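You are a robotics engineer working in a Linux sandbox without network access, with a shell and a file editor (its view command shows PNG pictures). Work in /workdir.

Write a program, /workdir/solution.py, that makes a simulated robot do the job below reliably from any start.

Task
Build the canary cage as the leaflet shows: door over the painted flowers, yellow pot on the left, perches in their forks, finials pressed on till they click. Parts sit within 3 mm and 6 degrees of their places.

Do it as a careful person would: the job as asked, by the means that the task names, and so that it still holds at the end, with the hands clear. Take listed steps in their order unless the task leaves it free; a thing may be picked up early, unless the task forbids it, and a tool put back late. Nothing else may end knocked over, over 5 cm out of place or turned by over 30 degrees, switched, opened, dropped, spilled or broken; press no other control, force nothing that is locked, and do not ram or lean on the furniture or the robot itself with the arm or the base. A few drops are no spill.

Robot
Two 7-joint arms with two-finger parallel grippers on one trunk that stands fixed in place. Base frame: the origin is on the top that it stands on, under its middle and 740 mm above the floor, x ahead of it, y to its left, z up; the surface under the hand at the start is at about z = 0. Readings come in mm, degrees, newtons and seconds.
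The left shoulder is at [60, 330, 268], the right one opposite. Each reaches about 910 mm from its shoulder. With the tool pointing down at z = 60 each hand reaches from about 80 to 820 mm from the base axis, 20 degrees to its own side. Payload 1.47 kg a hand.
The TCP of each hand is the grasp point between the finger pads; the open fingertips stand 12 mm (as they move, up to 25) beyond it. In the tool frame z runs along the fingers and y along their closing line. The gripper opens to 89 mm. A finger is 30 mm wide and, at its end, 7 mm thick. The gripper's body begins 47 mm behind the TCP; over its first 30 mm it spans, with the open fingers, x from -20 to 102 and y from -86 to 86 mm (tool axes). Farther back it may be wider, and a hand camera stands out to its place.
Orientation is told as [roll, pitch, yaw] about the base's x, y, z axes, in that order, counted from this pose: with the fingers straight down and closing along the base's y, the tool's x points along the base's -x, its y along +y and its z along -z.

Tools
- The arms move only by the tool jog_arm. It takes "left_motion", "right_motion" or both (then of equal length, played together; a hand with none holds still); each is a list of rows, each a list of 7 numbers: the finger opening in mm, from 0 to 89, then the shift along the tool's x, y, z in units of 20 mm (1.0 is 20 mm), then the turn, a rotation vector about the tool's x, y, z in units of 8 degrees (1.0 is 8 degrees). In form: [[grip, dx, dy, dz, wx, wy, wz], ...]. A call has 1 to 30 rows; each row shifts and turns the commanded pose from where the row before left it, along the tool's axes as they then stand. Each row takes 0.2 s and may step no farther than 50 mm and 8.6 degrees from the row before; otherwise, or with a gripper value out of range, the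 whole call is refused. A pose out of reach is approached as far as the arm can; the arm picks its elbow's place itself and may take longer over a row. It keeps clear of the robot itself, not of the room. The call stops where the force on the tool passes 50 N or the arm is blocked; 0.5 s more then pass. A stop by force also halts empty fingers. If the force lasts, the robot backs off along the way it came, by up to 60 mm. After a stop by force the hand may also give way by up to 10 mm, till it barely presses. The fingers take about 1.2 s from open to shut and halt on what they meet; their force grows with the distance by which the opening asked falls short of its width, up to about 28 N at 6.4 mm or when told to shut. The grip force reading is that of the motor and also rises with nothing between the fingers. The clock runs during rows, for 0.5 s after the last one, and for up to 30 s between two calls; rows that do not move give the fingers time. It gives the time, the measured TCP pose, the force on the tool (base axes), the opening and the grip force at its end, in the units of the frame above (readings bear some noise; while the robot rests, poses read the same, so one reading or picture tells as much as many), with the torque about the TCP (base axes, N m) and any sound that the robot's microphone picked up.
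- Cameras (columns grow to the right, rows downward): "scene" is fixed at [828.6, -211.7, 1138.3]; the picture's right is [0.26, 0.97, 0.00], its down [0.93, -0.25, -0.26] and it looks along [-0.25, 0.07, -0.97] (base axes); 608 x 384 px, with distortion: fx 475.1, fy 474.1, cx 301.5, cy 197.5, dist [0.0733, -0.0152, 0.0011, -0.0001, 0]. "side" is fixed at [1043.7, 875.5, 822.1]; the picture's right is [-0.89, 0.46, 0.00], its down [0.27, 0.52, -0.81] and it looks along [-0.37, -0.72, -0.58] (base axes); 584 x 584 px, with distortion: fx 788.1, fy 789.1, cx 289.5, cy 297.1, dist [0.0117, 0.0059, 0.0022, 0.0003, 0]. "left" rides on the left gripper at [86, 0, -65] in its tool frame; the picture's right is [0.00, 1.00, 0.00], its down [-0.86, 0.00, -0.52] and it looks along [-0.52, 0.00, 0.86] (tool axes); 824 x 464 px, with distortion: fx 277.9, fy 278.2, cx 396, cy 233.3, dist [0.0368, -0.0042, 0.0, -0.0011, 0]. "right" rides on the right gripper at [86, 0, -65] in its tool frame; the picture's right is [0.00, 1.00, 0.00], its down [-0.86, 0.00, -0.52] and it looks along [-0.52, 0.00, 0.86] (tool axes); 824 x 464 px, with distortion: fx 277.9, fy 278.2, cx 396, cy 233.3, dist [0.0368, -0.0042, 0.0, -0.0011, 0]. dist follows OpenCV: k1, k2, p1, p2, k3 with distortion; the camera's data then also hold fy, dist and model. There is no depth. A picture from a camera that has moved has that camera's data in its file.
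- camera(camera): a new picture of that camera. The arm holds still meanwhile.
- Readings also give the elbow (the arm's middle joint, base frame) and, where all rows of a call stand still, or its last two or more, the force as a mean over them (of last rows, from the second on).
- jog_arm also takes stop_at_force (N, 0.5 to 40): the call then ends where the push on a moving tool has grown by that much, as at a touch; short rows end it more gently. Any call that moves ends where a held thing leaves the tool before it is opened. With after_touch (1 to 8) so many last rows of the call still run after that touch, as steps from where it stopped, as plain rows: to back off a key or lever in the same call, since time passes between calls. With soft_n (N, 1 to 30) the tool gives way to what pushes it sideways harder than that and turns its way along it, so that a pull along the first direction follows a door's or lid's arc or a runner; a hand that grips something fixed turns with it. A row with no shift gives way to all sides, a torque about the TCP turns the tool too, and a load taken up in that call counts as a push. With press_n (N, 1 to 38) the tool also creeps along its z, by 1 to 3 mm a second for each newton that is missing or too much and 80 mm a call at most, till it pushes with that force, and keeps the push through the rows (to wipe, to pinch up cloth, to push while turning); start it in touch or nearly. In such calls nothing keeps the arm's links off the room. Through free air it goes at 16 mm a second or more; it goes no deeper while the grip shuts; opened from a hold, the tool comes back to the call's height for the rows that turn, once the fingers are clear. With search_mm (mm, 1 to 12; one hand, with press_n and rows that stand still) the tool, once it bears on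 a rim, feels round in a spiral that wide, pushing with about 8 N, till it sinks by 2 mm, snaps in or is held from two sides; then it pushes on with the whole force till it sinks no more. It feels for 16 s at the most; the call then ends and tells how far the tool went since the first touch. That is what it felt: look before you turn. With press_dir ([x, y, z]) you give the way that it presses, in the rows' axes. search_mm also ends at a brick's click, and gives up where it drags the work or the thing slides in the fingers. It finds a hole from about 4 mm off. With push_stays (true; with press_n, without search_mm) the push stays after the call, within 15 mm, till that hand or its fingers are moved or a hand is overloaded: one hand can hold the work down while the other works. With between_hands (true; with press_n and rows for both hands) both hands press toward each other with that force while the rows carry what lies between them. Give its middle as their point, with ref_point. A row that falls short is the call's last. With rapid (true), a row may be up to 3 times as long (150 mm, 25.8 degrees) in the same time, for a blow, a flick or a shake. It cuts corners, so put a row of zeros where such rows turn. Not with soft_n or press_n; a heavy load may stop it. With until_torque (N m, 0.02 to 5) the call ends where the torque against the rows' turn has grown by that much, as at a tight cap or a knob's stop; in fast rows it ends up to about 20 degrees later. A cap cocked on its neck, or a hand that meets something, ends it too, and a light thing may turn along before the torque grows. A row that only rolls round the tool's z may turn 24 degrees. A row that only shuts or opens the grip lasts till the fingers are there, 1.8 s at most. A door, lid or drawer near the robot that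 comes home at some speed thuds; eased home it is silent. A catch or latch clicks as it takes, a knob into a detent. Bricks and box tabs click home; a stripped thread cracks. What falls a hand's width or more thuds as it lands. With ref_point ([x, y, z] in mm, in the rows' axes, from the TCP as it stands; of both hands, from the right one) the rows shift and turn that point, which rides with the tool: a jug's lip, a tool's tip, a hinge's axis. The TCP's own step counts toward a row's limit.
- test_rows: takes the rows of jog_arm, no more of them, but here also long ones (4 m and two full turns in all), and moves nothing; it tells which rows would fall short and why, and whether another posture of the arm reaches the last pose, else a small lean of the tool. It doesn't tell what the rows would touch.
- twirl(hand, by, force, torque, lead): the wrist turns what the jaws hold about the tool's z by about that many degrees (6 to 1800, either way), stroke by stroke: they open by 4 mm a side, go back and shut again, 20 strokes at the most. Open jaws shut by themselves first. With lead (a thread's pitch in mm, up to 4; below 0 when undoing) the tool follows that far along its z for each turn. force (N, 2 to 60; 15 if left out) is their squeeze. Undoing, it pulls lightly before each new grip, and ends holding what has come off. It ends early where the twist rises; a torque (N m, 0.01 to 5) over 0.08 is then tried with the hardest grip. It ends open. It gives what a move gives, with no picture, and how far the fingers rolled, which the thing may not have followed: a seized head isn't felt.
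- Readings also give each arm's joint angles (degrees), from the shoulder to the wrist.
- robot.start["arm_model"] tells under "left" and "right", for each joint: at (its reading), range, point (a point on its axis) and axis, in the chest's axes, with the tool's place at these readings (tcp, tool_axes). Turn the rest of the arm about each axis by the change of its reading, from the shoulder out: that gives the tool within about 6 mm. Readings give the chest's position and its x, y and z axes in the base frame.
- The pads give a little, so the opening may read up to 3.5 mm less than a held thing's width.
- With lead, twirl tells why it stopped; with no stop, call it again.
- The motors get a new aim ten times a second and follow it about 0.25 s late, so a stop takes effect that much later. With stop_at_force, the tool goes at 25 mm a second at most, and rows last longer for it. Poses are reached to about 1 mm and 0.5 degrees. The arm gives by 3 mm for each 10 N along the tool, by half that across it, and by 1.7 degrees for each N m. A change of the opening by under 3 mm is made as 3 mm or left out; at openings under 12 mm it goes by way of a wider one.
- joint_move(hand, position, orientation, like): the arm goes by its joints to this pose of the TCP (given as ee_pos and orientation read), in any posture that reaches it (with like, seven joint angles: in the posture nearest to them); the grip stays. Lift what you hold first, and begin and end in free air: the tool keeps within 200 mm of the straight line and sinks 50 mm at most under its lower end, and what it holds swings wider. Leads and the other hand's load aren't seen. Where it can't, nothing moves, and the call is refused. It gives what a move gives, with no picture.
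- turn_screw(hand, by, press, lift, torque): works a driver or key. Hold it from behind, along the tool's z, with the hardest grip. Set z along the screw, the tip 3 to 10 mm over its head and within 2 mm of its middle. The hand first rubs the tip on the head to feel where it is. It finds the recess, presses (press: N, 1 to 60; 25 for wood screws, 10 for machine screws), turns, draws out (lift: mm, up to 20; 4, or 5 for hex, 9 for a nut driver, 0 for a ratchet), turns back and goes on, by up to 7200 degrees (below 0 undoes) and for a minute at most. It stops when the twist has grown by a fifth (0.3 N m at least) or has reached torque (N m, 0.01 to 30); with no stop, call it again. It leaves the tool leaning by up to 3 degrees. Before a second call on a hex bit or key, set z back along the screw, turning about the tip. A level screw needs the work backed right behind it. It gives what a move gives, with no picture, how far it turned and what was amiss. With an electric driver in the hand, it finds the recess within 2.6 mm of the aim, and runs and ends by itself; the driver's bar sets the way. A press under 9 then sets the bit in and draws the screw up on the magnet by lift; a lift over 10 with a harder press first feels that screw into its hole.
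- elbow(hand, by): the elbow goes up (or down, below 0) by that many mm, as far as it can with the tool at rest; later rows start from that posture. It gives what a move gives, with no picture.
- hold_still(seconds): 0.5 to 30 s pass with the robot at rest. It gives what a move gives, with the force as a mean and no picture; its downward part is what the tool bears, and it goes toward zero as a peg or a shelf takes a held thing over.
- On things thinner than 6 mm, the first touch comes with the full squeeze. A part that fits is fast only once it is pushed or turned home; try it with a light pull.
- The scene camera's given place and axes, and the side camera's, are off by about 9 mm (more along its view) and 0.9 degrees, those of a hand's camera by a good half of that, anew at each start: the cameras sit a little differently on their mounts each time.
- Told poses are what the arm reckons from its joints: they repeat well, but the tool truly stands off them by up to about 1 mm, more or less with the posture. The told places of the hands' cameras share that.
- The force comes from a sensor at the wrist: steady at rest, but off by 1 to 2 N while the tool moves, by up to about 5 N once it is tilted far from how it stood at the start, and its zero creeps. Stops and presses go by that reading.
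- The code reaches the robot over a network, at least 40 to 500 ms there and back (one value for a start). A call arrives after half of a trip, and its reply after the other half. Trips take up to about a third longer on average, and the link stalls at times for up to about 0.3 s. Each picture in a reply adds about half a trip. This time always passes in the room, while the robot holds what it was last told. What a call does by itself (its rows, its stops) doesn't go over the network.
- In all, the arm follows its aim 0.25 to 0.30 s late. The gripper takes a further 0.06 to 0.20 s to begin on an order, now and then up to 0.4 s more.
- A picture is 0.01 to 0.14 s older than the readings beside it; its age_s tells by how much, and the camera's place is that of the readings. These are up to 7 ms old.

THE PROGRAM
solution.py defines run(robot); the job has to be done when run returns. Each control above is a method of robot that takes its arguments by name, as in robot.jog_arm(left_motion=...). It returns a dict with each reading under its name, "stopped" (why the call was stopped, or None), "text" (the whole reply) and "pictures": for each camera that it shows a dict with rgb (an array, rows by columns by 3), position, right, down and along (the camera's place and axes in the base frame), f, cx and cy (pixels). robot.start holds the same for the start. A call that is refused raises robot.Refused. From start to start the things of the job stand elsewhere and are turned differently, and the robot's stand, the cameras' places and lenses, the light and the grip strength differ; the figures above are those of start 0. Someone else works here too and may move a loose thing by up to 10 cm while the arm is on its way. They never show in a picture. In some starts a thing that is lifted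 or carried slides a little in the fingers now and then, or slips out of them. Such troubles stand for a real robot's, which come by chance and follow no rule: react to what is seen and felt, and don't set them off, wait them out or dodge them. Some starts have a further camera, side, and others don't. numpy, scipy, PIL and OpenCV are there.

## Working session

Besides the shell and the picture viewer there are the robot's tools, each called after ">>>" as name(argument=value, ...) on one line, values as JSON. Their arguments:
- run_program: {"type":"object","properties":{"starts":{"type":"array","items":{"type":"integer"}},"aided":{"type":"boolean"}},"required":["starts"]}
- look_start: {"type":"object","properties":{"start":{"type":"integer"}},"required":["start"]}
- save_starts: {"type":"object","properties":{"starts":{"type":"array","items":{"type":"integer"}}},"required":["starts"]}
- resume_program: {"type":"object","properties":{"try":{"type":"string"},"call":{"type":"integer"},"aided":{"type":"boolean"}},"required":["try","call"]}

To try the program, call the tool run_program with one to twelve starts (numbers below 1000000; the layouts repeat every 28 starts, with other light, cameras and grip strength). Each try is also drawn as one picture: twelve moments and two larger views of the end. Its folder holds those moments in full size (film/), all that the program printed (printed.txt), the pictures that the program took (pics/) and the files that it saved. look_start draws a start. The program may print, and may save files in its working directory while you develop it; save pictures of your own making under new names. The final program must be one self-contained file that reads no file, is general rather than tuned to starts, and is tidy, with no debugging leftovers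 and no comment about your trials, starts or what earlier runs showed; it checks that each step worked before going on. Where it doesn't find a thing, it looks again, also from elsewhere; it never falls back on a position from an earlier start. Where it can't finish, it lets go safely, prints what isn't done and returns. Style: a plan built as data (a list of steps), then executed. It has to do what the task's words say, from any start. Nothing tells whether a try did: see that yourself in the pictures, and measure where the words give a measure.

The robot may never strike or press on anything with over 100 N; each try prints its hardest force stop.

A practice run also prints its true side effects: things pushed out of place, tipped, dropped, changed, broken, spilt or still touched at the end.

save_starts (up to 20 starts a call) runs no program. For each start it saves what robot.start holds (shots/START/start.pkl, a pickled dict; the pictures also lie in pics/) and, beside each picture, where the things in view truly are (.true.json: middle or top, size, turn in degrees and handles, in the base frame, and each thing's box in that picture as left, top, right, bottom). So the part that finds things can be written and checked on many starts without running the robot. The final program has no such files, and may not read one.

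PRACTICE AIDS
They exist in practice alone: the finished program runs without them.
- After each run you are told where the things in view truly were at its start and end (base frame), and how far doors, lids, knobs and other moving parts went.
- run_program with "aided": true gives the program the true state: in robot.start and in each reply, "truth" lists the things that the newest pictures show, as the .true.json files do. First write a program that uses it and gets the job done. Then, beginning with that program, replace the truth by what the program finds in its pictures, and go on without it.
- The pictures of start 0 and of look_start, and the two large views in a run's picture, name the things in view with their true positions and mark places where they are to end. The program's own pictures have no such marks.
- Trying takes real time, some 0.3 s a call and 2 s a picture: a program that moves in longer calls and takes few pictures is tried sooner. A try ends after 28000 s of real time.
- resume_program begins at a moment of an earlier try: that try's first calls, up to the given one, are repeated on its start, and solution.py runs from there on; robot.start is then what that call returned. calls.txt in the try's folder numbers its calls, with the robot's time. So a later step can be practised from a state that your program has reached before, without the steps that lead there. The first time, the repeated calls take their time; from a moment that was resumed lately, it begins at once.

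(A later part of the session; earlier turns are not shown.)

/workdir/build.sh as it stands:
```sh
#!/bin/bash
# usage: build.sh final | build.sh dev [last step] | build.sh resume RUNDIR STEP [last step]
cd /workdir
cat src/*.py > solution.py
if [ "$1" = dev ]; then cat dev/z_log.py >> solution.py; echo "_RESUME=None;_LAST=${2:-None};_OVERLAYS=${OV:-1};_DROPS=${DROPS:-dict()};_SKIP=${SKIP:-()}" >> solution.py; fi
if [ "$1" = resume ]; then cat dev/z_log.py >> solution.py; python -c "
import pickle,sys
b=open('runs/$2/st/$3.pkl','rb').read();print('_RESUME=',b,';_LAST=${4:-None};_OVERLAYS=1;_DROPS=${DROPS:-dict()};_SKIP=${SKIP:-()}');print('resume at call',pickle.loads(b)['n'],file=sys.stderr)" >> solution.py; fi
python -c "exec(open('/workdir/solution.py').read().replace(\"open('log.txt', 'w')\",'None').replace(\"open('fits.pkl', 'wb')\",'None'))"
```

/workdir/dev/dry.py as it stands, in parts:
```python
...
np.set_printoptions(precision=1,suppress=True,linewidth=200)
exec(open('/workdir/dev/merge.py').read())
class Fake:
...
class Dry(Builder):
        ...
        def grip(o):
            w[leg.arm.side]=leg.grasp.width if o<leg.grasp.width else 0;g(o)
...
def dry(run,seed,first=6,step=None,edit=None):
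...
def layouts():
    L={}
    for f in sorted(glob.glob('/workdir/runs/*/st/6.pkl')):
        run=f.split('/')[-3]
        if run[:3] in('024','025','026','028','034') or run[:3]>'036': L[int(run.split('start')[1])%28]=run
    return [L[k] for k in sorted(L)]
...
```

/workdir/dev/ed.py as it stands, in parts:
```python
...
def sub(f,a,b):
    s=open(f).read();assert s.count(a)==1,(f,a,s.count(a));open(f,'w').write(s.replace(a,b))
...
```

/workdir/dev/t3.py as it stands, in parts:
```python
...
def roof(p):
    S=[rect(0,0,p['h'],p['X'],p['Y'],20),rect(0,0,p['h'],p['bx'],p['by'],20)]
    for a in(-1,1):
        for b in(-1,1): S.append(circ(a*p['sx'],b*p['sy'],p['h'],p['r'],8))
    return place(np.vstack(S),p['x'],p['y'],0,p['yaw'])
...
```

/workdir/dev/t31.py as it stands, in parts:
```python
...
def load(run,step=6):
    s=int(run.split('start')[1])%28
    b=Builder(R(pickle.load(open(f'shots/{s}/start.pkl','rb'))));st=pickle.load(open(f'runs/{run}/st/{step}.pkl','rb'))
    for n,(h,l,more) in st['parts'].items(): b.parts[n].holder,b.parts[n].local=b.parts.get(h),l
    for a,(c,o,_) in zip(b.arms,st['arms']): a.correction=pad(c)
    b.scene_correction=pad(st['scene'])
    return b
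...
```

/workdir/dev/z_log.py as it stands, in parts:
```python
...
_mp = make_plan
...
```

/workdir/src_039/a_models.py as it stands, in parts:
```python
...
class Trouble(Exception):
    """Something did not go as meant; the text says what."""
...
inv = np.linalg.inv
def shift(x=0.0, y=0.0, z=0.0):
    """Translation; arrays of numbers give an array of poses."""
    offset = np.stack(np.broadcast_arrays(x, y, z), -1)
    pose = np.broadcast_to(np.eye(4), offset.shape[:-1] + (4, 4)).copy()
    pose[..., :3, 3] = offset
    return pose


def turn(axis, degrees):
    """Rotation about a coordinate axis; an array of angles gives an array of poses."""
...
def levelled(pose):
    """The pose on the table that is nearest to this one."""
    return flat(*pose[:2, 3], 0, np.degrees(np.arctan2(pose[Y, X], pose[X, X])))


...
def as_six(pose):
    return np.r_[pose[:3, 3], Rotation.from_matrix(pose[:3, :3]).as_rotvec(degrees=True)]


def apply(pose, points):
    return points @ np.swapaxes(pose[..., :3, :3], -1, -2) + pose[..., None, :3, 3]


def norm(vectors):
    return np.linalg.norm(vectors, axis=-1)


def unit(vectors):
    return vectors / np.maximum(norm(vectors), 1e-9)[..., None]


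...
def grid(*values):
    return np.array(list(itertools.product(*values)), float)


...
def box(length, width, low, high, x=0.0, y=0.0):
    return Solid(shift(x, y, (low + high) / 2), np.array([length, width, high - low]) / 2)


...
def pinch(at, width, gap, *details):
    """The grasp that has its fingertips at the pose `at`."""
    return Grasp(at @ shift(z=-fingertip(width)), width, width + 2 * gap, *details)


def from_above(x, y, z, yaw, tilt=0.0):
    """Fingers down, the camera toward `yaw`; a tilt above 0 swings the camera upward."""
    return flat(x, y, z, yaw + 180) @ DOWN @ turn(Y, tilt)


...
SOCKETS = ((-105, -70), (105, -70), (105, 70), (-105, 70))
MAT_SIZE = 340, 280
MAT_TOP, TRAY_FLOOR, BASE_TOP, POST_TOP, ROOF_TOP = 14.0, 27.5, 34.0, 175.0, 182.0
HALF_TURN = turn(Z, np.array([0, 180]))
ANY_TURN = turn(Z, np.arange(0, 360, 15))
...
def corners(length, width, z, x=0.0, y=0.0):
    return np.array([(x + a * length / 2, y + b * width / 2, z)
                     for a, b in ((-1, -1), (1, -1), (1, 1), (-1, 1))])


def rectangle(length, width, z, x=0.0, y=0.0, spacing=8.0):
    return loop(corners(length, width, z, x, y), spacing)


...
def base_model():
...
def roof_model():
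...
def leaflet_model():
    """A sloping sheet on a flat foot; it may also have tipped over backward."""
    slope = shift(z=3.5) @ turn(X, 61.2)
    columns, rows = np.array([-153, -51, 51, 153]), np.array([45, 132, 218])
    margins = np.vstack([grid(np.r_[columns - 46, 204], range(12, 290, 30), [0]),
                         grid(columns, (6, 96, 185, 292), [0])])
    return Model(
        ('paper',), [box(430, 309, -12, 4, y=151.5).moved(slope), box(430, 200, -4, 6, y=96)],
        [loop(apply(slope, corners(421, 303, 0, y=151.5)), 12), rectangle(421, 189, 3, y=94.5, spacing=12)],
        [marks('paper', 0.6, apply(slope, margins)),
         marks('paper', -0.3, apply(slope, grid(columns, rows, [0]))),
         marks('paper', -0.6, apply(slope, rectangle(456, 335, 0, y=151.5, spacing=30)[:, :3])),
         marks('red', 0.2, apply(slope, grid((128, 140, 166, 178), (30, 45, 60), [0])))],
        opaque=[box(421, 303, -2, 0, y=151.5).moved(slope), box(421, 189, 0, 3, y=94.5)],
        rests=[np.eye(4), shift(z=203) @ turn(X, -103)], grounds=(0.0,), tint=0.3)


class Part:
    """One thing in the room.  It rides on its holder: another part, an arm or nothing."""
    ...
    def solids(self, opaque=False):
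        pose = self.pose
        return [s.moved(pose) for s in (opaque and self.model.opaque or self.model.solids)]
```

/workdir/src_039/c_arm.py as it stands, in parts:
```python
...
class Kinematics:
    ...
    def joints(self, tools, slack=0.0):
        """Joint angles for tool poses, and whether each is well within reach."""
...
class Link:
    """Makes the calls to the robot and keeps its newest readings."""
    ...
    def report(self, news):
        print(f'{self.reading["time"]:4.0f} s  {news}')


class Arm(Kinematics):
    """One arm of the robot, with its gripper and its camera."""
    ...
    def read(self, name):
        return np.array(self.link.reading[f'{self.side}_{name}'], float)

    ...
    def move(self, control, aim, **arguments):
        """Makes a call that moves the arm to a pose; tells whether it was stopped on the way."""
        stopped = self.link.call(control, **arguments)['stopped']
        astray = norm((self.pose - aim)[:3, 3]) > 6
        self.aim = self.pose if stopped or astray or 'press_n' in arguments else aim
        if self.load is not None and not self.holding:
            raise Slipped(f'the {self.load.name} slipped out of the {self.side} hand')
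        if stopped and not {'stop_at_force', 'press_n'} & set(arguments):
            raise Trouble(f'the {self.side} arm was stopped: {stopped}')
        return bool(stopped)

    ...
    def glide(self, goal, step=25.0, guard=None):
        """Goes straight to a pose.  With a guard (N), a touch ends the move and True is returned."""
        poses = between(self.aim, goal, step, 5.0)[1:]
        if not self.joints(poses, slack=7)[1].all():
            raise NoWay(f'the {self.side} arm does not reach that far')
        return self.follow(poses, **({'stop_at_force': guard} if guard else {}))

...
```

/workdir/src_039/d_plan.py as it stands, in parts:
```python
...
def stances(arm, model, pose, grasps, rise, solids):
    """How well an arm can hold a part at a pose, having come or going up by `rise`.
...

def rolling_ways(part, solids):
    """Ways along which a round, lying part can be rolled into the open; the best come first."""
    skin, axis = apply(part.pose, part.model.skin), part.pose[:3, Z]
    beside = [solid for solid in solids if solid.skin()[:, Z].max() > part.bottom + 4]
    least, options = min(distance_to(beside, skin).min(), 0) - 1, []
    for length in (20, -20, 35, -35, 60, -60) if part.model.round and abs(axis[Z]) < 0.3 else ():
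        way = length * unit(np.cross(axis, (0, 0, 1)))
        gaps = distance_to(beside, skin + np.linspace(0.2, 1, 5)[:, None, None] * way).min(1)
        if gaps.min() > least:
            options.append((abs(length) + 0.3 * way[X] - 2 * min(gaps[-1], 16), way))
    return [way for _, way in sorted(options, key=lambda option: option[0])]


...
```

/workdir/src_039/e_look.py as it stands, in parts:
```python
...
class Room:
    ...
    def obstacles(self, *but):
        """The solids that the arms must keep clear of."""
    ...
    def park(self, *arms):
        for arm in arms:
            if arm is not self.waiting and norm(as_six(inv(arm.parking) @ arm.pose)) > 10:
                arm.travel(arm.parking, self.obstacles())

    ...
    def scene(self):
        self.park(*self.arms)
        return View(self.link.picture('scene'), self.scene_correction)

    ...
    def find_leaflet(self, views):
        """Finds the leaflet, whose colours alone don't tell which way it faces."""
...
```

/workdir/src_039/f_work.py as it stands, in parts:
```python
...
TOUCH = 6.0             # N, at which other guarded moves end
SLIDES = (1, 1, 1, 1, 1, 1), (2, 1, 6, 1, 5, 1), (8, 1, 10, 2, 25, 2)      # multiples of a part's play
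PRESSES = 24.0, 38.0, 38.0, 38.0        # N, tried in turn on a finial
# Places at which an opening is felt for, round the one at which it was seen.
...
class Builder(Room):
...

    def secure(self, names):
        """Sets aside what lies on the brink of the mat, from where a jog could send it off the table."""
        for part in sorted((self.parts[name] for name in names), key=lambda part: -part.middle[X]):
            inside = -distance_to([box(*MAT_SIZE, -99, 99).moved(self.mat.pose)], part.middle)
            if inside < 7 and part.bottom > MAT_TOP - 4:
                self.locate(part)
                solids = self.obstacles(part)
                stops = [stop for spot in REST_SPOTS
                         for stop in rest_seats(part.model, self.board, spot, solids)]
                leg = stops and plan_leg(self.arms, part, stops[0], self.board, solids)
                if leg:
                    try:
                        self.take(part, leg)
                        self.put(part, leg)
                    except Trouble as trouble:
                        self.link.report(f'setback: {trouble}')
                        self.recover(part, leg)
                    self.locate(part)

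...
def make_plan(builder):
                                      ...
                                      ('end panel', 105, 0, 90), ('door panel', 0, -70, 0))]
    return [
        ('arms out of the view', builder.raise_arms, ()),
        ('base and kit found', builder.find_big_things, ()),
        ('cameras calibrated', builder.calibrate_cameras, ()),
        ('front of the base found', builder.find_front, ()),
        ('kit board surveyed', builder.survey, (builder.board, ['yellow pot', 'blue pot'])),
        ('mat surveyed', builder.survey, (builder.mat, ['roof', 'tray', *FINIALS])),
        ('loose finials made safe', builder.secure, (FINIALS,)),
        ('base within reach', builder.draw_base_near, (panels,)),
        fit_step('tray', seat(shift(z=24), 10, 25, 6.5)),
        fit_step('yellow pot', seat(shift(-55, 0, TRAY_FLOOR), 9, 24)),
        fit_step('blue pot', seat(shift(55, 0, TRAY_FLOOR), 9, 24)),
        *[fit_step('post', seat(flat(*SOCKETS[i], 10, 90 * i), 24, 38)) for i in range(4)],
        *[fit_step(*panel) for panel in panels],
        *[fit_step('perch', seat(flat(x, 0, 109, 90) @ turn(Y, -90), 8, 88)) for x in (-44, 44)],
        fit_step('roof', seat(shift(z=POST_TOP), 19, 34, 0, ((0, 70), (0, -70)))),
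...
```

```bash
cd /workdir && python dev/seq.py 039_start124 1190 2030 | cut -c1-150; python dev/seq.py 039_start124 148 256 | cut -c1-150;  python dev/seq.py 039_start124 640 760 | cut -c1-200
```

```text
 J1.5 J1.4 J1.4 
** 1194 s  finials found
 | #730 t1194 l ([415, 7, 121], [-0.0, -0.0, -1.0])
 J30.8 | #733 t1226 l ([415, 7, 121], [-0.0, -0.0, -1.0])
 J1.5 J1.6 J1.5 J1.4 | #739 t1233 l ([428, 42, 121], [-0.0, -0.0, -1.0])
 J4.0 J1.8 1.6 | #744 t1242 l ([394, 18, 88], [0.68, 0.03, -0.73])
 0.9 2.6 1.6 | #749 t1248 l ([430, 19, 47], [0.68, 0.03, -0.74])
 1.7 1.6 1.1 J2.2 J1.8 J1.6 J1.6 1.8 | #759 t1262 l ([441, -215, 226], [0.69, 0.16, -0.71])
 1.5 1.2 2.1 0.8 2.1 1.0 2.0 1.0 2.1 0.8 2.5 1.0 2.1 0.8 1.7 1.0 2.5 1.0 2.4 1.0 2.1 1.0 1.6 0.9 1.6 1.0 2.6 1.4 | #789 t1306 l ([439, -217, 207], [0.
 2.3 1.6 
** 1311 s  finial put on
 | #793 t1311 l ([400, -226, 242], [0.69, 0.17, -0.7])
 2.5 J1.4 J2.3 J2.2 J1.2 J1.4 3.2 3.0 1.8 
** 1330 s  finial pressed home
 J21.4 J2.2 | #806 t1355 r ([652, -493, 108], [0.17, -0.3, -0.94])
 J1.7 | #809 t1358 r ([676, -540, 123], [0.13, 0.22, -0.97])
 J4.5 J1.8 J1.8 1.8 | #815 t1369 r ([636, -507, 71], [0.69, -0.53, -0.49])
 1.0 2.6 1.6 | #820 t1375 r ([672, -536, 43], [0.68, -0.53, -0.5])
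 1.7 1.8 1.1 J1.9 J1.7 J1.6 J1.4 J1.3 1.8 | #831 t1390 r ([668, -293, 230], [-0.1, 0.49, -0.87])
 1.6 1.2 2.6 | #836 t1397 r ([669, -292, 208], [-0.1, 0.49, -0.87])
 1.9 1.6 
** 1402 s  finial put on
 | #840 t1402 r ([674, -318, 254], [-0.1, 0.48, -0.87])
 2.5 J1.4 J2.1 J1.9 J1.4 3.2 3.0 1.9 
** 1419 s  finial pressed home
 J14.2 J1.9 J2.1 J1.3 | #854 t1440 r ([647, -515, 108], [-0.06, -0.34, -0.94])
 J1.6 | #857 t1442 r ([638, -569, 123], [0.05, 0.25, -0.97])
 J9.5 1.7 | #861 t1455 r ([648, -567, 99], [-0.0, -0.0, -1.0])
 1.0 2.0 | #865 t1459 r ([646, -568, 66], [-0.0, -0.0, -1.0])
 0.9 1.2 1.6 | #870 t1464 r ([645, -568, 45], [-0.0, -0.0, -1.0])
 1.7 1.8 2.4 J2.0 J1.2 J2.0 J1.3 2.2 1.8 | #881 t1481 r ([444, 22, 75], [-0.0, -0.01, -1.0])
 1.1 1.8 1.8 1.6 1.6 2.7 J1.2 J1.3 J2.2 J1.6 J1.4 | #894 t1501 l ([412, 28, 120], [0.0, -0.0, -1.0])
 J1.5 J1.5 J1.4 J1.4 | #900 t1508 l ([449, 34, 121], [-0.0, -0.01, -1.0])
 J8.9 J2.0 J1.6 J2.2 J1.7 J1.8 1.4 | #909 t1528 r ([378, 15, 71], [0.86, 0.04, -0.5])
 1.0 2.6 1.7 | #914 t1535 r ([425, 18, 43], [0.86, 0.05, -0.5])
 1.7 2.4 1.3 J1.8 J1.8 J2.1 J1.3 2.0 1.8 | #925 t1552 r ([469, 23, 70], [-0.5, -0.03, -0.87])
 1.2 1.8 2.1 1.6 1.6 2.6 J1.5 J1.3 J2.2 J1.4 J2.2 | #938 t1573 l ([427, 30, 127], [0.0, -0.0, -1.0])
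 J2.2 J1.4 J1.6 J1.4 | #944 t1580 l ([464, 35, 127], [0.0, -0.0, -1.0])
 J5.3 J1.8 J2.5 J1.3 J2.1 1.3 | #952 t1596 r ([436, 27, 99], [0.22, -0.11, -0.97])
 1.1 3.4 1.6 | #957 t1603 r ([447, 22, 45], [0.22, -0.11, -0.97])
 1.9 1.8 2.2 J2.2 1.0 1.8 | #965 t1615 r ([706, -138, 241], [0.26, 0.05, -0.96])
 1.5 1.2 2.6 | #970 t1622 r ([706, -139, 216], [0.25, 0.05, -0.97])
 1.7 1.6 
** 1626 s  finial put on
 | #974 t1626 r ([692, -142, 270], [0.25, 0.05, -0.97])
 2.2 J1.0 3.2 3.0 1.8 
** 1637 s  finial pressed home
 2.0 J2.0 J1.2 2.6 | #985 t1646 r ([591, -587, 121], [0.0, -0.0, -1.0])
 J2.0 J2.0 | #989 t1651 r ([604, -623, 121], [0.0, -0.0, -1.0])
 J9.6 1.8 | #993 t1664 r ([597, -608, 101], [0.03, 0.02, -1.0])
 1.0 2.0 | #997 t1668 r ([598, -608, 67], [0.03, 0.02, -1.0])
 0.9 1.3 1.6 | #1002 t1673 r ([598, -608, 45], [0.03, 0.02, -1.0])
 1.7 1.8 1.6 J1.2 J1.3 J2.0 J1.3 1.5 
** 1685 s  setback: the finial 1 slipped out of the right hand
 2.4 1.6 1.6 J3.8 J2.5 J2.2 J1.6 | #1019 t1702 l ([401, 60, 308], [0.26, -0.22, -0.94])
 J1.6 J1.4 | #1023 t1706 l ([525, 105, 286], [-0.2, -0.17, -0.97])
 J1.8 J1.8 | #1027 t1711 l ([415, -85, 285], [0.05, 0.26, -0.97])
 J16.0 J2.1 J1.3 J1.6 J2.4 1.5 | #1035 t1737 r ([446, -12, 88], [0.42, -0.22, -0.88])
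 1.9 J1.4 J1.4 J2.1 J1.3 0.8 | #1043 t1747 r ([507, 14, 101], [-0.22, -0.26, -0.94])
 13.9 J2.2 J2.2 | #1048 t1766 r ([521, -7, 82], [-0.22, -0.3, -0.93])
 0.9 2.0 | #1052 t1770 r ([515, -19, 52], [-0.22, -0.3, -0.93])
 1.0 1.3 1.6 | #1057 t1776 r ([510, -26, 32], [-0.22, -0.29, -0.93])
 2.2 1.8 3.1 J2.6 1.9 1.7 | #1065 t1790 r ([432, 21, 76], [-0.26, -0.02, -0.97])
 1.1 1.8 1.8 1.4 1.6 2.8 J1.4 J2.3 J2.3 J1.4 | #1077 t1809 l ([411, 28, 121], [-0.0, -0.0, -1.0])
 J1.4 J2.2 J1.4 J2.2 | #1083 t1818 l ([449, 34, 121], [0.0, -0.0, -1.0])
 J5.5 J1.8 J1.3 J1.2 J2.4 J1.5 1.2 1.4 | #1093 t1835 r ([394, 19, 85], [0.72, 0.07, -0.7])
 1.0 2.6 1.6 | #1098 t1841 r ([436, 25, 47], [0.71, 0.08, -0.7])
 1.8 1.6 1.2 J1.8 
** 1848 s  setback: the finial 1 slipped out of the right hand
 1.6 1.8 1.2 J3.4 J2.4 J1.4 J1.4 | #1111 t1862 l ([460, 49, 308], [0.26, -0.22, -0.94])
 J3.2 | #1114 t1866 l ([553, 122, 285], [-0.13, -0.23, -0.97])
 J2.3 J2.1 | #1118 t1872 l ([436, -81, 285], [0.13, 0.22, -0.97])
 J12.9 | #1121 t1886 l ([495, 88, 107], [-0.17, -0.3, -0.94])
 J1.8 | #1124 t1889 l ([467, 40, 123], [0.13, 0.22, -0.97])
 J15.1 J1.6 J1.5 J1.5 1.6 | #1131 t1911 l ([463, 39, 97], [0.0, -0.01, -1.0])
 1.1 2.0 | #1135 t1915 l ([462, 40, 64], [0.0, -0.01, -1.0])
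 1.0 1.2 1.6 | #1140 t1920 l ([462, 40, 43], [0.01, -0.02, -1.0])
 1.8 1.6 1.3 J1.4 J1.4 J1.4 J1.4 1.0 1.8 | #1151 t1934 l ([433, 26, 72], [0.0, -0.01, -1.0])
 1.2 1.8 1.8 1.4 1.5 J2.5 | #1159 t1946 l ([429, 42, 120], [0.0, 0.0, -1.0])
 J1.5 J1.6 J1.4 J1.4 | #1165 t1953 l ([416, 6, 120], [0.0, 0.0, -1.0])
 4.4 J1.5 J1.4 J1.7 J1.6 | #1172 t1964 l ([392, 17, 87], [0.69, 0.04, -0.73])
 1.0 2.6 1.6 | #1177 t1971 l ([430, 19, 47], [0.68, 0.05, -0.73])
 1.9 1.8 1.1 J1.8 J1.5 J1.5 J1.5 1.8 | #1187 t1985 l ([500, -55, 226], [0.16, -0.69, -0.7])
 1.5 1.2 2.2 0.8 2.1 1.0 2.5 1.4 | #1197 t1998 l ([500, -52, 208], [0.16, -0.71, -0.69])
 2.3 1.6 
** 2004 s  finial put on
 | #1201 t2004 l ([490, -14, 242], [0.16, -0.71, -0.69])
 2.4 J1.8 J1.9 J1.4 J1.5 3.2 3.0 2.0 
** 2021 s  finial pressed home
 
** 148 s  mat surveyed
 | #77 t148 r ([636, -580, 215], [0.05, 0.25, -0.97])
 J31.3 J1.4 | #81 t182 r ([697, -549, 107], [0.17, -0.3, -0.94])
 J1.9 | #84 t185 r ([692, -590, 118], [0.38, 0.18, -0.91])
 9.3 J1.9 J2.0 | #89 t199 r ([704, -598, 95], [0.25, 0.07, -0.97])
 1.0 2.1 | #93 t204 r ([711, -597, 64], [0.25, 0.07, -0.97])
 0.9 1.2 1.6 | #98 t208 r ([716, -595, 43], [0.25, 0.07, -0.97])
 1.7 1.6 1.1 J2.4 J1.7 J2.4 J1.6 0.8 2.0 | #109 t225 r ([435, 15, 73], [-0.01, 0.25, -0.97])
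 1.2 1.8 1.8 1.6 2.4 J2.9 J1.9 J2.5 J2.5 1.8 | #121 t246 l ([383, 2, 107], [0.32, 0.12, -0.94])
 J1.8 J1.7 J1.6 J1.6 
** 254 s  loose finials made safe
 
** 254 s  base within reach
 | #127 t254 l ([431, 18, 123], [0.13, 0.22, -0.97])
 1.6 
** 642 s  post fitted
 | #394 t642 l ([504, -76, 230], [0.01, 0.01, -1.0])
 3.2 J1.6 J1.7 J2.1 J1.2 J1.3 | #402 t654 r ([524, 133, 214], [0.0, -0.01, -1.0])
 1.8 2.6 1.6 | #407 t661 r ([526, 132, 160], [0.01, -0.01, -1.0])
 2.1 1.4 3.0 J2.5 1.0 | #414 t672 r ([607, -109, 376], [-0.0, -0.0, -1.0])
 J3.7 J1.7 | #418 t679 l ([603, 50, 409], [-0.13, -0.76, -0.64])
 J4.2 J1.6 1.8 | #423 t688 r ([607, -106, 347], [-0.01, -0.0, -1.0])
 2.6 1.7 2.6 0.7 2.7 0.8 3.6 4.0 1.8 4.8 1.3 J0.8 0.9 | #438 t717 r ([607, -107, 377], [-0.02, 0.0, -1.0])
 J3.6 J2.4 | #442 t724 l ([605, 51, 410], [-0.13, -0.76, -0.64])
 J3.9 J2.4 1.6 | #447 t733 r ([608, -107, 353], [-0.02, 0.0, -1.0])
 2.6 1.6 2.6 0.8 2.7 0.8 3.6 4.0 1.8 1.6 1.7 
** 758 s  back panel fitted
 | #460 t758 r ([638, -117, 239], [-0.02, 0.0, -1.0])
```

```bash
cd /workdir && python - <<'E'
import re,glob,numpy as np
for f in sorted(glob.glob('runs/03[3-8]*/log.txt')):
    step='';ctx='';prev=''
    for l in open(f):
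        if l.startswith('=='): step=' '.join(l.split()[1:4])
        if l.startswith(' >'): ctx=l.strip()
        if l.startswith(' LEG'): leg=l.strip()[:90]
        m=re.search(r'F\[([^\]]*)\]',l)
        if m and 'press_n' not in l:
            F=np.array(m[1].split(),float)
            if np.linalg.norm(F)>17 and not('roof' in step): print(f.split('/')[1],step,ctx,l.strip()[:125],'|',leg[4:60])
E
```

```text
034_start73 99 stand down > set_down #738 t1158 jog r7 [447.5  48.6 237.3] w4.0 F[-2.8  9.8 32.7] j3=4 | back panel right final c3.3 at[-28.    0.  145.6] z[0.0,
```

```bash
cd /workdir && for s in 124 133; do python dev/seq.py 039_start$s 255 1300 | sed 's/ J[0-9.]*//g; s/| #[0-9]* t[0-9]* \([lrs]\).*/|/' | tr -d '\n' | sed 's/\*\* /\n/g' | cut -c1-330; echo; done; grep -B3 -A3 "press_n.*blocked" runs/0[23]*/log.txt | cut -c1-200; ls runs/039_start133/film
```

```text
 4.1 | | 3.0 | 1.0 2.6 1.6 | 2.0 2.6 1.1 0.8 1.8 | 1.4 1.2 1.9 1.0 2.1 1.0 1.8 1.0 1.8 1.0 2.3 | 1.8 1.7 
317 s  tray fitted | 1.8 | | 5.4 | 1.8 2.6 1.6 | 1.8 1.8 1.5 1.8 1.8 | 1.3 1.2 3.0 | 1.9 1.6 
387 s  yellow pot fitted | | 1.1 1.0 | | 1.0 2.6 1.6 | 2.0 1.6 1.6 2.2 1.8 | 1.3 1.2 3.0 | 1.8 1.6 
440 s  blue pot fitted | 2.4 | 1.0 2.6 1.6 | 1.8 1.6 2.2 2.4 1.8 | 1.2 | 1.3 1.2 3.0 1.2 1.8 | 1.9 1.6 
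494 s  post fitted | | 1.8 2.6 1.6 | 2.3 1.6 2.7 2.4 1.8 | 1.4 1.0 2.4 1.0 3.0 1.0 1.8 | 1.9 1.6 
543 s  post fitted | 2.5 | 0.9 2.6 1.7 | 2.0 2.4 1.0 1.6 1.8 | 1.6 1.1 3.0 1.4 1.8 | 1.9 1.8 
591 s  post fitted | | 1.0 2.6 1.6 | 2.0 1.6 1.6 2.2 1.8 | 1.5 1.0 2.2 1.0 2.0 1.0 3.0 1.2 1.8 | 2.0 1.6 
642 s  post fitted | 3.2 | 1.8 2.6 1.6 | 2.1 1.4 3.0 1.0 | | 1.8 | 2.6 1.7 2.6 0.7 2.7 0.8 3.6 4.0 1.8 4.8 1.3 0.9 | | 1.6 | 2.6 1.6 2.6 0.8 2.7 0.8 3.6 4.0 1.8 1.6 1.7 
758 s  back panel fitted | | 0.9 2.6 1.7 | 1.9 1.4 2.4 0.8 | | 2.0 | 2.2 1.8 2.8 0.8 3.2 0.8 3.6 4.0 1.8 1.6 1.6 
822 s  end panel fitted | | 1.7 2.6 1.6 | 1.7 1.4 2.4 1.0 | | 2.0 | 2.4 1.8 2.2 1.0 2.2 1.0 2.8 1.0 3.0 0.9 3.6 4.0 1.8 2.0 1.6 
896 s  end panel fitted | | 0.9 2.6 1.6 | 2.0 1.4 3.0 0.8 | | 1.8 | 2.4 1.8 2.8 0.8 2.4 0.8 3.6 4.0 1.9 1.6 1.6 
970 s  door panel fitted | | 1.7 2.6 1.6 | 2.2 1.4 1.2 1.8 | 1.6 3.8 3.3 | 1.6 1.8 
1014 s  perch fitted | 3.1 | 1.7 2.6 1.6 | 1.7 1.4 1.1 2.6 | 1.4 3.8 3.4 | 1.8 1.6 
1062 s  perch fitted | 3.1 | | 1.0 1.6 | 1.2 2.6 1.6 | 2.0 2.0 1.8 | 1.5 | 4.1 1.1 3.0 0.9 1.8 | 2.6 1.6 
1124 s  roof fitted | | | | | | | 
1194 s  finials found | | | 1.6 | 0.9 2.6 1.6 | 1.7 1.6 1.1 1.8 |

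 | | | | | 
306 s  mat surveyed 
306 s  loose finials made safe | 17.9 | 1.4 2.9 2.0 | 2.4 1.2 3.8 2.4 1.9 | | 
364 s  base within reach | | | 3.6 | 1.4 2.9 2.0 | 2.4 1.9 1.7 1.1 2.2 | 1.9 1.5 2.5 | 2.4 1.9 
420 s  tray fitted | | | 5.4 | 1.4 2.9 1.9 | 2.4 2.1 1.7 1.4 2.1 | 1.8 1.5 3.3 | 2.4 2.1 
486 s  yellow pot fitted | | | 4.8 1.5 | 1.3 3.0 1.9 | 2.4 1.9 1.4 1.1 2.1 | 1.9 1.5 3.8 | 2.4 2.1 
549 s  blue pot fitted | 3.6 | 1.4 3.7 1.9 | 2.4 1.9 2.4 2.3 2.2 | 1.9 1.5 3.3 1.5 2.1 | 2.4 1.9 
607 s  post fitted | 2.9 | 1.4 2.9 1.9 | 2.8 1.9 2.1 1.7 2.2 | 2.6 1.6 3.3 1.5 2.1 | 2.4 1.9 
671 s  post fitted | | 1.4 2.9 2.0 | 3.0 1.9 2.9 2.9 2.1 | 1.8 1.5 3.4 1.3 2.1 | 2.3 2.0 
725 s  post fitted | | 1.5 2.9 1.9 | 2.4 1.9 1.4 1.2 3.1 | 1.8 1.3 3.3 1.3 2.1 | 2.3 1.9 
782 s  post fitted | 4.4 | 2.2 2.9 1.9 | 2.4 1.6 3.2 1.9 | | 2.4 | 2.8 1.7 3.1 1.1 3.1 1.1 3.9 4.3 2.1 1.9 2.7 
878 s  back panel fitted | | 2.2 2.9 1.8 | 2.4 1.7 2.6 1.1 | | 2.2 | 3.0 2.1 2.9 1.1 3.3 1.1 3.9 4.2 2.1 1.9 2.0 
959 s  end panel fitted | | 1.4 2.9 1.9 | 2.4 1.7 2.7 1.1 | | 2.1 | 2.9 2.1 3.0 1.1 3.5 1.0 3.9 4.4 2.1 1.9 1.8 
1033 s  end panel fitted | | 1.4 2.9 2.0 | 2.4 1.7 3.4 1.1 | | 2.3 | 3.0 2.1 2.9 1.1 2.7 1.2 3.9 4.3 2.1 1.9 1.9 
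1117 s  door panel fitted | | 2.2 2.9 1.9 | 2.4 1.7 1.5 2.1 | 2.0 4.1 3.4 1.5 | 2.9 1.9 
1172 s  perch fitted | | 1.3 3.8 1.9 | 2.2 1.8 1.6 2.1 | 2.0 4.1 3.4 1.6 | 2.5 2.7 
1228 s  perch fitted | | | 1.3 2.1 | 1.5 2.9 1.9 | 2.4 2.3 2.7 2.1 | 4.6 1.5 3.3 2.5 | 2.9 1.9 
1295 s  roof fitted |

runs/023_start3/log.txt-   #744 t1282 jog r3 [652.2 -80.6 270.2] w0.0 F[0.4 0.9 1.1] j3=1   
runs/023_start3/log.txt-   #745 t1283 joi r [663.1 -76.2 256.6] w0.0 F[-0.1  0.8  0.6] j3=1   
runs/023_start3/log.txt-   #746 t1287 jog r13 [663.9 -75.7 235.7] w0.0 F[-0.1  0.4  5.7] j3=1 {'stop_at_force': 6.0}  
runs/023_start3/log.txt:   #747 t1290 jog r12 [659.8 -77.2 234.2] w0.0 F[0.5 0.4 3.4] j3=1 {'press_n': 38.0} stopped in row 12 (right hand): the arm was blocked; the commanded pose is now the measured
runs/023_start3/log.txt-   #748 t1292 jog r6 [673.1 -71.8 274.8] w0.0 F[-0.1  1.1  0.8] j3=1   
runs/023_start3/log.txt-== 21 finial put on  call 748  real 1755
runs/023_start3/log.txt- LEG finial 1 right final c7.3 at[20.5 -0.  17.8] z[-0.71, 0.0, -0.71] (708.6 -550.1 23.0|46.7|[-0.69, -0.73, 0.0])>(456.8 -65.0 184.0|132.4|[0.0, -0.0, 1.0]) 1.5s
00_0s.png
01_49s.png
02_102s.png
03_210s.png
04_306s.png
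05_460s.png
06_701s.png
07_866s.png
08_1070s.png
09_1341s.png
10_1679s.png
11_2033s.png
```

```bash
cd /workdir && ls shots/1 shots/1/pics 2>/dev/null | head -20; ls runs | grep -E "start(1|29|57)$"; python - <<'E'
import cv2,glob,numpy as np,json
a=sorted(glob.glob('runs/034_start57/pics/*scene.png'));print(a)
ims=[cv2.resize(cv2.imread(f),None,fx=1.05,fy=1.05) for f in (a[0],a[2])]
h=sorted(glob.glob('runs/034_start57/pics/*right.png'));print(len(h),[x.split('/')[-1] for x in h])
hs=[cv2.resize(cv2.imread(f),(ims[0].shape[1],int(464*ims[0].shape[1]/824))) for f in (h[1],h[3],h[-3],h[-1])]
cv2.imwrite('v/a.png',np.vstack([np.hstack(ims),np.hstack(hs[:2]),np.hstack(hs[2:])]))
E
```

```text
shots/1:
pics
start.pkl

shots/1/pics:
000_left.json
000_left.png
000_left.true.json
000_right.json
000_right.png
000_right.true.json
000_scene.json
000_scene.png
000_scene.true.json
000_side.json
000_side.png
000_side.true.json
009_start1
025_start1
028_start29
034_start57
['runs/034_start57/pics/000_scene.png', 'runs/034_start57/pics/007_scene.png', 'runs/034_start57/pics/008_scene.png', 'runs/034_start57/pics/068_scene.png']
31 ['000_right.png', '044_right.png', '049_right.png', '056_right.png', '061_right.png', '064_right.png', '074_right.png', '095_right.png', '099_right.png', '103_right.png', '106_right.png', '110_right.png', '113_right.png', '116_right.png', '120_right.png', '123_right.png', '126_right.png', '130_right.png', '133_right.png', '136_right.png', '140_right.png', '143_right.png', '146_right.png', '150_right.png', '153_right.png', '156_right.png', '159_right.png', '163_right.png', '166_right.png', '170_right.png', '173_right.png']
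```

View /workdir/v/a.png

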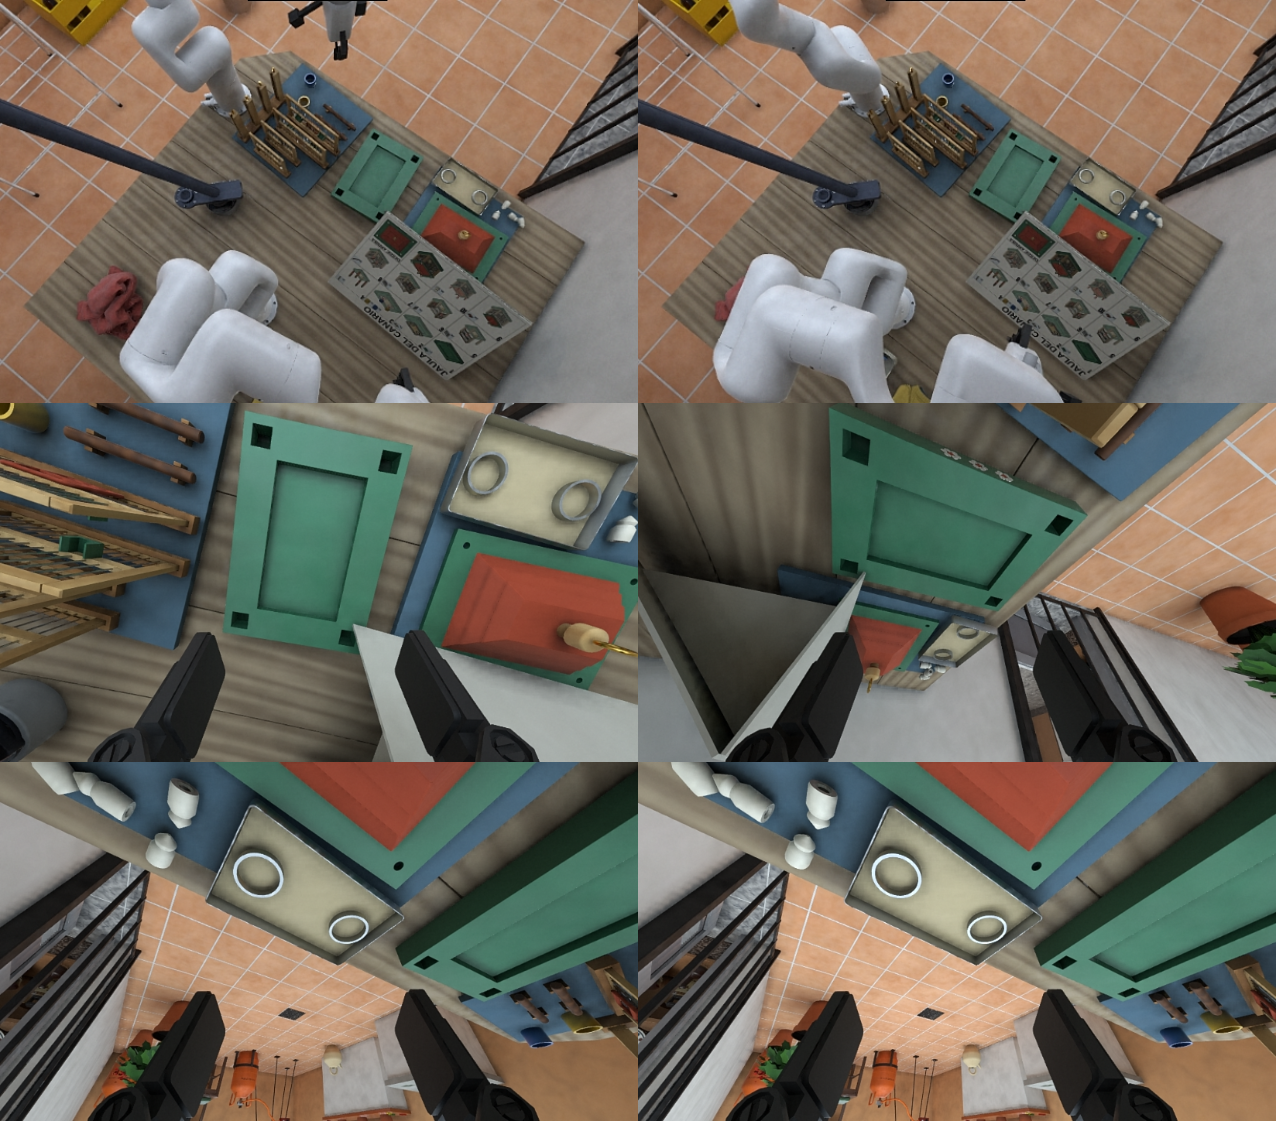

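```bash
cd /workdir && cat dev/merge.py; cat > /tmp/l1.py <<'E'
import sys
sys.argv=['x']+sys.argv[1:]
exec(open('/workdir/dev/dry.py').read())
Link.report=lambda *a:None
for run in('034_start57','028_start29','025_start1'):
    try: st=pickle.load(open(f'/workdir/runs/{run}/st/4.pkl','rb'));s6=pickle.load(open(f'/workdir/runs/{run}/st/6.pkl','rb'))
    except Exception as e: print(run,e);continue
    P={n:v[1] for n,v in s6['parts'].items()};L=P['leaflet'];m=leaflet_model()
    print(run,'leaflet',as_six(L),'\n',L.round(2))
    edge=apply(L,np.array([[-210,189,0],[210,189,0],[-210,0,0],[210,0,0]]));print(edge)
    n=unit(-L[:3,Z]*(1,1,0));t=L[:3,X]
    for nm,(a,b) in(('base',(250,180)),('roof',(244,174))):
        c=apply(P[nm],corners(a,b,0));print(nm,[(round((p-edge[0])@t),round((p-edge[0])@n)) for p in c])
    print('roof at step 4',as_six(st['parts']['roof'][1]),'at 6',as_six(P['roof']))
E
python /tmp/l1.py
```

```text
_mp = make_plan
def make_plan(b):
    p = _mp(b); (_, f, a), (t, g, c) = p[6:8]
    def both(*c): f(*a); g(*c)
    return p[:6] + [(t, both, c)] + p[8:]
034_start57 leaflet [ 591.8 -299.6  202.5  -50.  -110.5   88.3] 
 [[  -0.7    0.2   -0.7  591.8]
 [   0.8    0.1   -0.6 -299.6]
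 [   0.    -1.    -0.2  202.5]
 [   0.     0.     0.     1. ]]
[[ 761.3 -429.8   17.7]
 [ 484.5 -114.    18.6]
 [ 730.2 -457.6  202.1]
 [ 453.4 -141.7  203. ]]
base [(615, 177), (580, -71), (402, -45), (437, 202)]
roof [(101, 165), (343, 141), (326, -32), (83, -8)]
roof at step 4 [ 680.5 -226.4    0.1   -0.1    0.   136.9] at 6 [ 670.9 -225.4   14.4   -0.1    0.   137. ]
028_start29 [Errno 2] No such file or directory: '/workdir/runs/028_start29/st/4.pkl'
025_start1 leaflet [ 535.3 -384.1   -0.     0.     0.    77.9] 
 [[   0.2   -1.     0.   535.3]
 [   1.     0.2    0.  -384.1]
 [   0.     0.     1.    -0. ]
 [   0.     0.     0.     1. ]]
[[ 306.4 -549.7   -0. ]
 [ 394.7 -139.1   -0. ]
 [ 491.2 -589.4   -0. ]
 [ 579.5 -178.8   -0. ]]
base [(721, 0), (502, 0), (416, 0), (635, 0)]
roof [(406, 0), (532, 0), (382, 0), (257, 0)]
roof at step 4 [ 681.9 -225.6    0.1   -0.1   -0.1  -43.1] at 6 [ 673.2 -225.3   13.9   -0.2   -0.1  137. ]
```

```bash
cd /workdir && cat > /tmp/l2.py <<'E'
import sys
near,far,seed=map(float,sys.argv[1:4]);sys.argv=['x']
exec(open('/workdir/dev/dry.py').read())
Link.report=lambda *a:None
def edit(b):
    l=b.parts['leaflet'];L=l.pose;n=unit(-L[:3,Z]*(1,1,0));t=L[:3,X]
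    e0=apply(L,np.array([[-210,189,0]]))[0];ang=np.degrees((near-far)/420)*np.sign(np.cross(t,-n)[2])
    m0=l.middle;l.pose=shift(*(-far*n))@shift(*e0)@turn(Z,ang)@shift(*-e0)@L;print(near,far,'middle moved',norm(l.middle-m0))
dry('034_start57',int(seed),edit=edit)
E
(timeout 500 python /tmp/l2.py 60 15 0 & timeout 500 python /tmp/l2.py 48 20 1; wait)
```

```text
48.0 20.0 middle moved 35.217056202282414
034_start57 L1 1  6:r17,r15 26:r13,r7 28:r15,l8 622calls 111s
60.0 15.0 middle moved 40.404243138573015
034_start57 L1 0  6:r17,r16 26:r13,r7 28:r15,l8 622calls 111s
```

```bash
cd /workdir && cat > /tmp/e.py <<'E'
exec(open('/workdir/dev/ed.py').read())
sub(D,'''def rolling_ways(part, solids):''','''def overhang(leaflet, points):
    """Where a toppled leaflet's foot reaches farthest over some points, and by how much.

    Gives a level frame on that edge of the foot, with its x pointing away from the leaflet.
    """
    pose = leaflet.pose
    edge = levelled(pose @ shift(y=FOOT) @ turn(Y, 90))
    x, y, _ = apply(inv(edge), points).T
    depths = np.where((pose[Z, Z] < 0.5) & (np.abs(y) < 225) & (x > -100), -x, -np.inf)
    return edge @ shift(y=np.clip(y[depths.argmax()], -160, 160)), depths.max()


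def plan_shove(arms, leaflet, edge, way, solids):
    """An arm and a tool pose that put the shut fingertips against the foot of a toppled leaflet."""
    shoves = [pinch(from_above((20 - z) / 4.3, 0, z, yaw, tilt) @ shift(x=15), 0, 0, z / 30 + abs(yaw) / 30)
              for z, yaw, tilt in grid(range(50, 141, 15), range(-40, 41, 20), (-15, -25, -35))]
    costs = np.array([
        stances(arm, leaflet.model, edge @ shift(x=20), shoves, 30, solids + leaflet.solids())[:, 0]
        + stances(arm, leaflet.model, shift(*way) @ edge, shoves, 0, solids)[:, 0]
        + [shove.cost for shove in shoves] for arm in arms])
    if np.isinf(costs).all():
        raise Trouble('no hand gets at the leaflet, which lies over the work')
    a, best = np.unravel_index(costs.argmin(), costs.shape)
    return arms[a], edge @ shoves[best].tool


def rolling_ways(part, solids):''')
sub(A,'''MAT_SIZE = 340, 280
''','''MAT_SIZE = 340, 280
FOOT = 189.0        # how deep the leaflet's foot is
''')
sub(A,'''rectangle(421, 189, 3, y=94.5, spacing=12)],''','''
         rectangle(421, FOOT, 3, y=FOOT / 2, spacing=12)],'''.replace('\n','\n',1))
sub(A,'''y=151.5)), 12), \n''','''y=151.5)), 12),\n''')
sub(A,"box(421, 189, 0, 3, y=94.5)","box(421, FOOT, 0, 3, y=FOOT / 2)")
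sub(F,'''    def secure(self, names):''','''    def clear_leaflet(self):
        """Pushes the leaflet back a little if it has toppled onto the base or the roof."""
        leaflet = self.parts['leaflet']
        start = leaflet.middle
        under = np.vstack([apply(part.pose, part.model.skin) for part in (self.base, self.parts['roof'])])
        for _ in range(3):
            edge, depth = overhang(leaflet, under)
            length = min(depth + 10, LEEWAY - norm(leaflet.middle - start))
            if length < 6:
                break
            way, outward = -length * edge[:3, X], 20 * edge[:3, X]
            arm, tool = plan_shove(self.arms, leaflet, edge, way, self.obstacles(leaflet))
            arm.grip(0)
            self.move(arm, shift(*outward) @ tool)
            arm.glide(shift(*way) @ tool, 3, 2 * TOUCH)
            arm.glide(shift(*outward) @ tool, 12)
            self.find_leaflet([self.scene()])
        if overhang(leaflet, under)[1] > 12:
            raise Trouble('the leaflet lies over the work')

    def secure(self, names):''')
sub(F,'''PRESSES = ''','''LEEWAY = 44.0           # mm by which the leaflet may be moved
PRESSES = ''')
sub(F,'''        ('loose finials made safe',''','''        ('leaflet clear of the work', builder.clear_leaflet, ()),
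        ('loose finials made safe',''')
sub(C,'''        if self.load is not None and not self.holding:
''','''        if stopped and re.search('limit|blocked', stopped):
            self.link.report(f'the {self.side} arm {stopped}')
        if self.load is not None and not self.holding:
''')
for f in ('/workdir/dev/merge.py','/workdir/dev/z_log.py'):
    sub(f,"""p = _mp(b); (_, f, a), (t, g, c) = p[6:8]
    def both(*c): f(*a); g(*c)
    return p[:6] + [(t, both, c)] + p[8:]""","""p = _mp(b); (_, e, z), (_, f, a), (t, g, c) = p[6:9]
    def both(*c): e(*z); f(*a); g(*c)
    return p[:6] + [(t, both, c)] + p[9:]""")
E
python /tmp/e.py && ./build.sh final && sed -n '/^def leaflet_model/,/tint=0.3)/p' src/a_models.py && cat > /tmp/l3.py <<'E'
import sys
sys.argv=['x']
exec(open('/workdir/dev/dry.py').read())
Link.report=lambda *a:None
for run in layouts():
    st=pickle.load(open(f'/workdir/runs/{run}/st/6.pkl','rb'));P={n:v[1] for n,v in st['parts'].items()}
    l=Part('l',leaflet_model());l.pose=P['leaflet']
    u=np.vstack([apply(P['base'],base_model().skin),apply(P['roof'],roof_model().skin)]);e,d=overhang(l,u)
    if np.isfinite(d) or l.pose[2,2]<.9: print(run,l.pose[2,2].round(2),d,as_six(e))
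g=Arm.glide
def fl(s,views):
    l=s.parts['leaflet'];a,b=LAST[-2:];l.pose=shift(*((a-b)[:3,3]*(1,1,0)*.75))@l.pose;print('leaflet moved to',l.middle)
LAST=[]
def gl(s,goal,*a): LAST.append(goal);print(s.side,goal[:3,3],goal[:3,2].round(2),goal[:3,0].round(2),s.joints(goal)[0],a);return g(s,goal,*a)
Arm.glide=gl;Dry.find_leaflet=fl;Dry.scene=lambda s:s.park(*s.arms);Dry.secure=lambda *a:None;Dry.draw_base_near=lambda *a:None
dry('034_start57',0,step=7)
E
python /tmp/l3.py
```

```text
def leaflet_model():
    """A sloping sheet on a flat foot; it may also have tipped over backward."""
    slope = shift(z=3.5) @ turn(X, 61.2)
    columns, rows = np.array([-153, -51, 51, 153]), np.array([45, 132, 218])
    margins = np.vstack([grid(np.r_[columns - 46, 204], range(12, 290, 30), [0]),
                         grid(columns, (6, 96, 185, 292), [0])])
    return Model(
        ('paper',), [box(430, 309, -12, 4, y=151.5).moved(slope), box(430, 200, -4, 6, y=96)],
        [loop(apply(slope, corners(421, 303, 0, y=151.5)), 12),
         rectangle(421, FOOT, 3, y=FOOT / 2, spacing=12)],
        [marks('paper', 0.6, apply(slope, margins)),
         marks('paper', -0.3, apply(slope, grid(columns, rows, [0]))),
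         marks('paper', -0.6, apply(slope, rectangle(456, 335, 0, y=151.5, spacing=30)[:, :3])),
         marks('red', 0.2, apply(slope, grid((128, 140, 166, 178), (30, 45, 60), [0])))],
        opaque=[box(421, 303, -2, 0, y=151.5).moved(slope), box(421, FOOT, 0, 3, y=FOOT / 2)],
        rests=[np.eye(4), shift(z=203) @ turn(X, -103)], grounds=(0.0,), tint=0.3)
034_start57 -0.22 48.47231980065726 [ 517.5 -151.5    0.     0.     0.    41.2]
right [ 494.8 -171.4   69.5] [-0.2 -0.2 -1. ] [ 0.7  0.6 -0.3] [ 22.1  21.6   0.  114.7  -5.7  58.  -15.4] (3, 12.0)
right [ 542.9 -129.3   69.5] [-0.2 -0.2 -1. ] [ 0.7  0.6 -0.3] [ 24.3  31.8   0.   98.5  -4.8  64.2 -14.3] (12,)
leaflet moved to [ 474.7 -401.9   79.8]
034_start57 L1 0  9calls 0s
```

```bash
cd /workdir && ./build.sh dev 8
```

```text
(no output)
```

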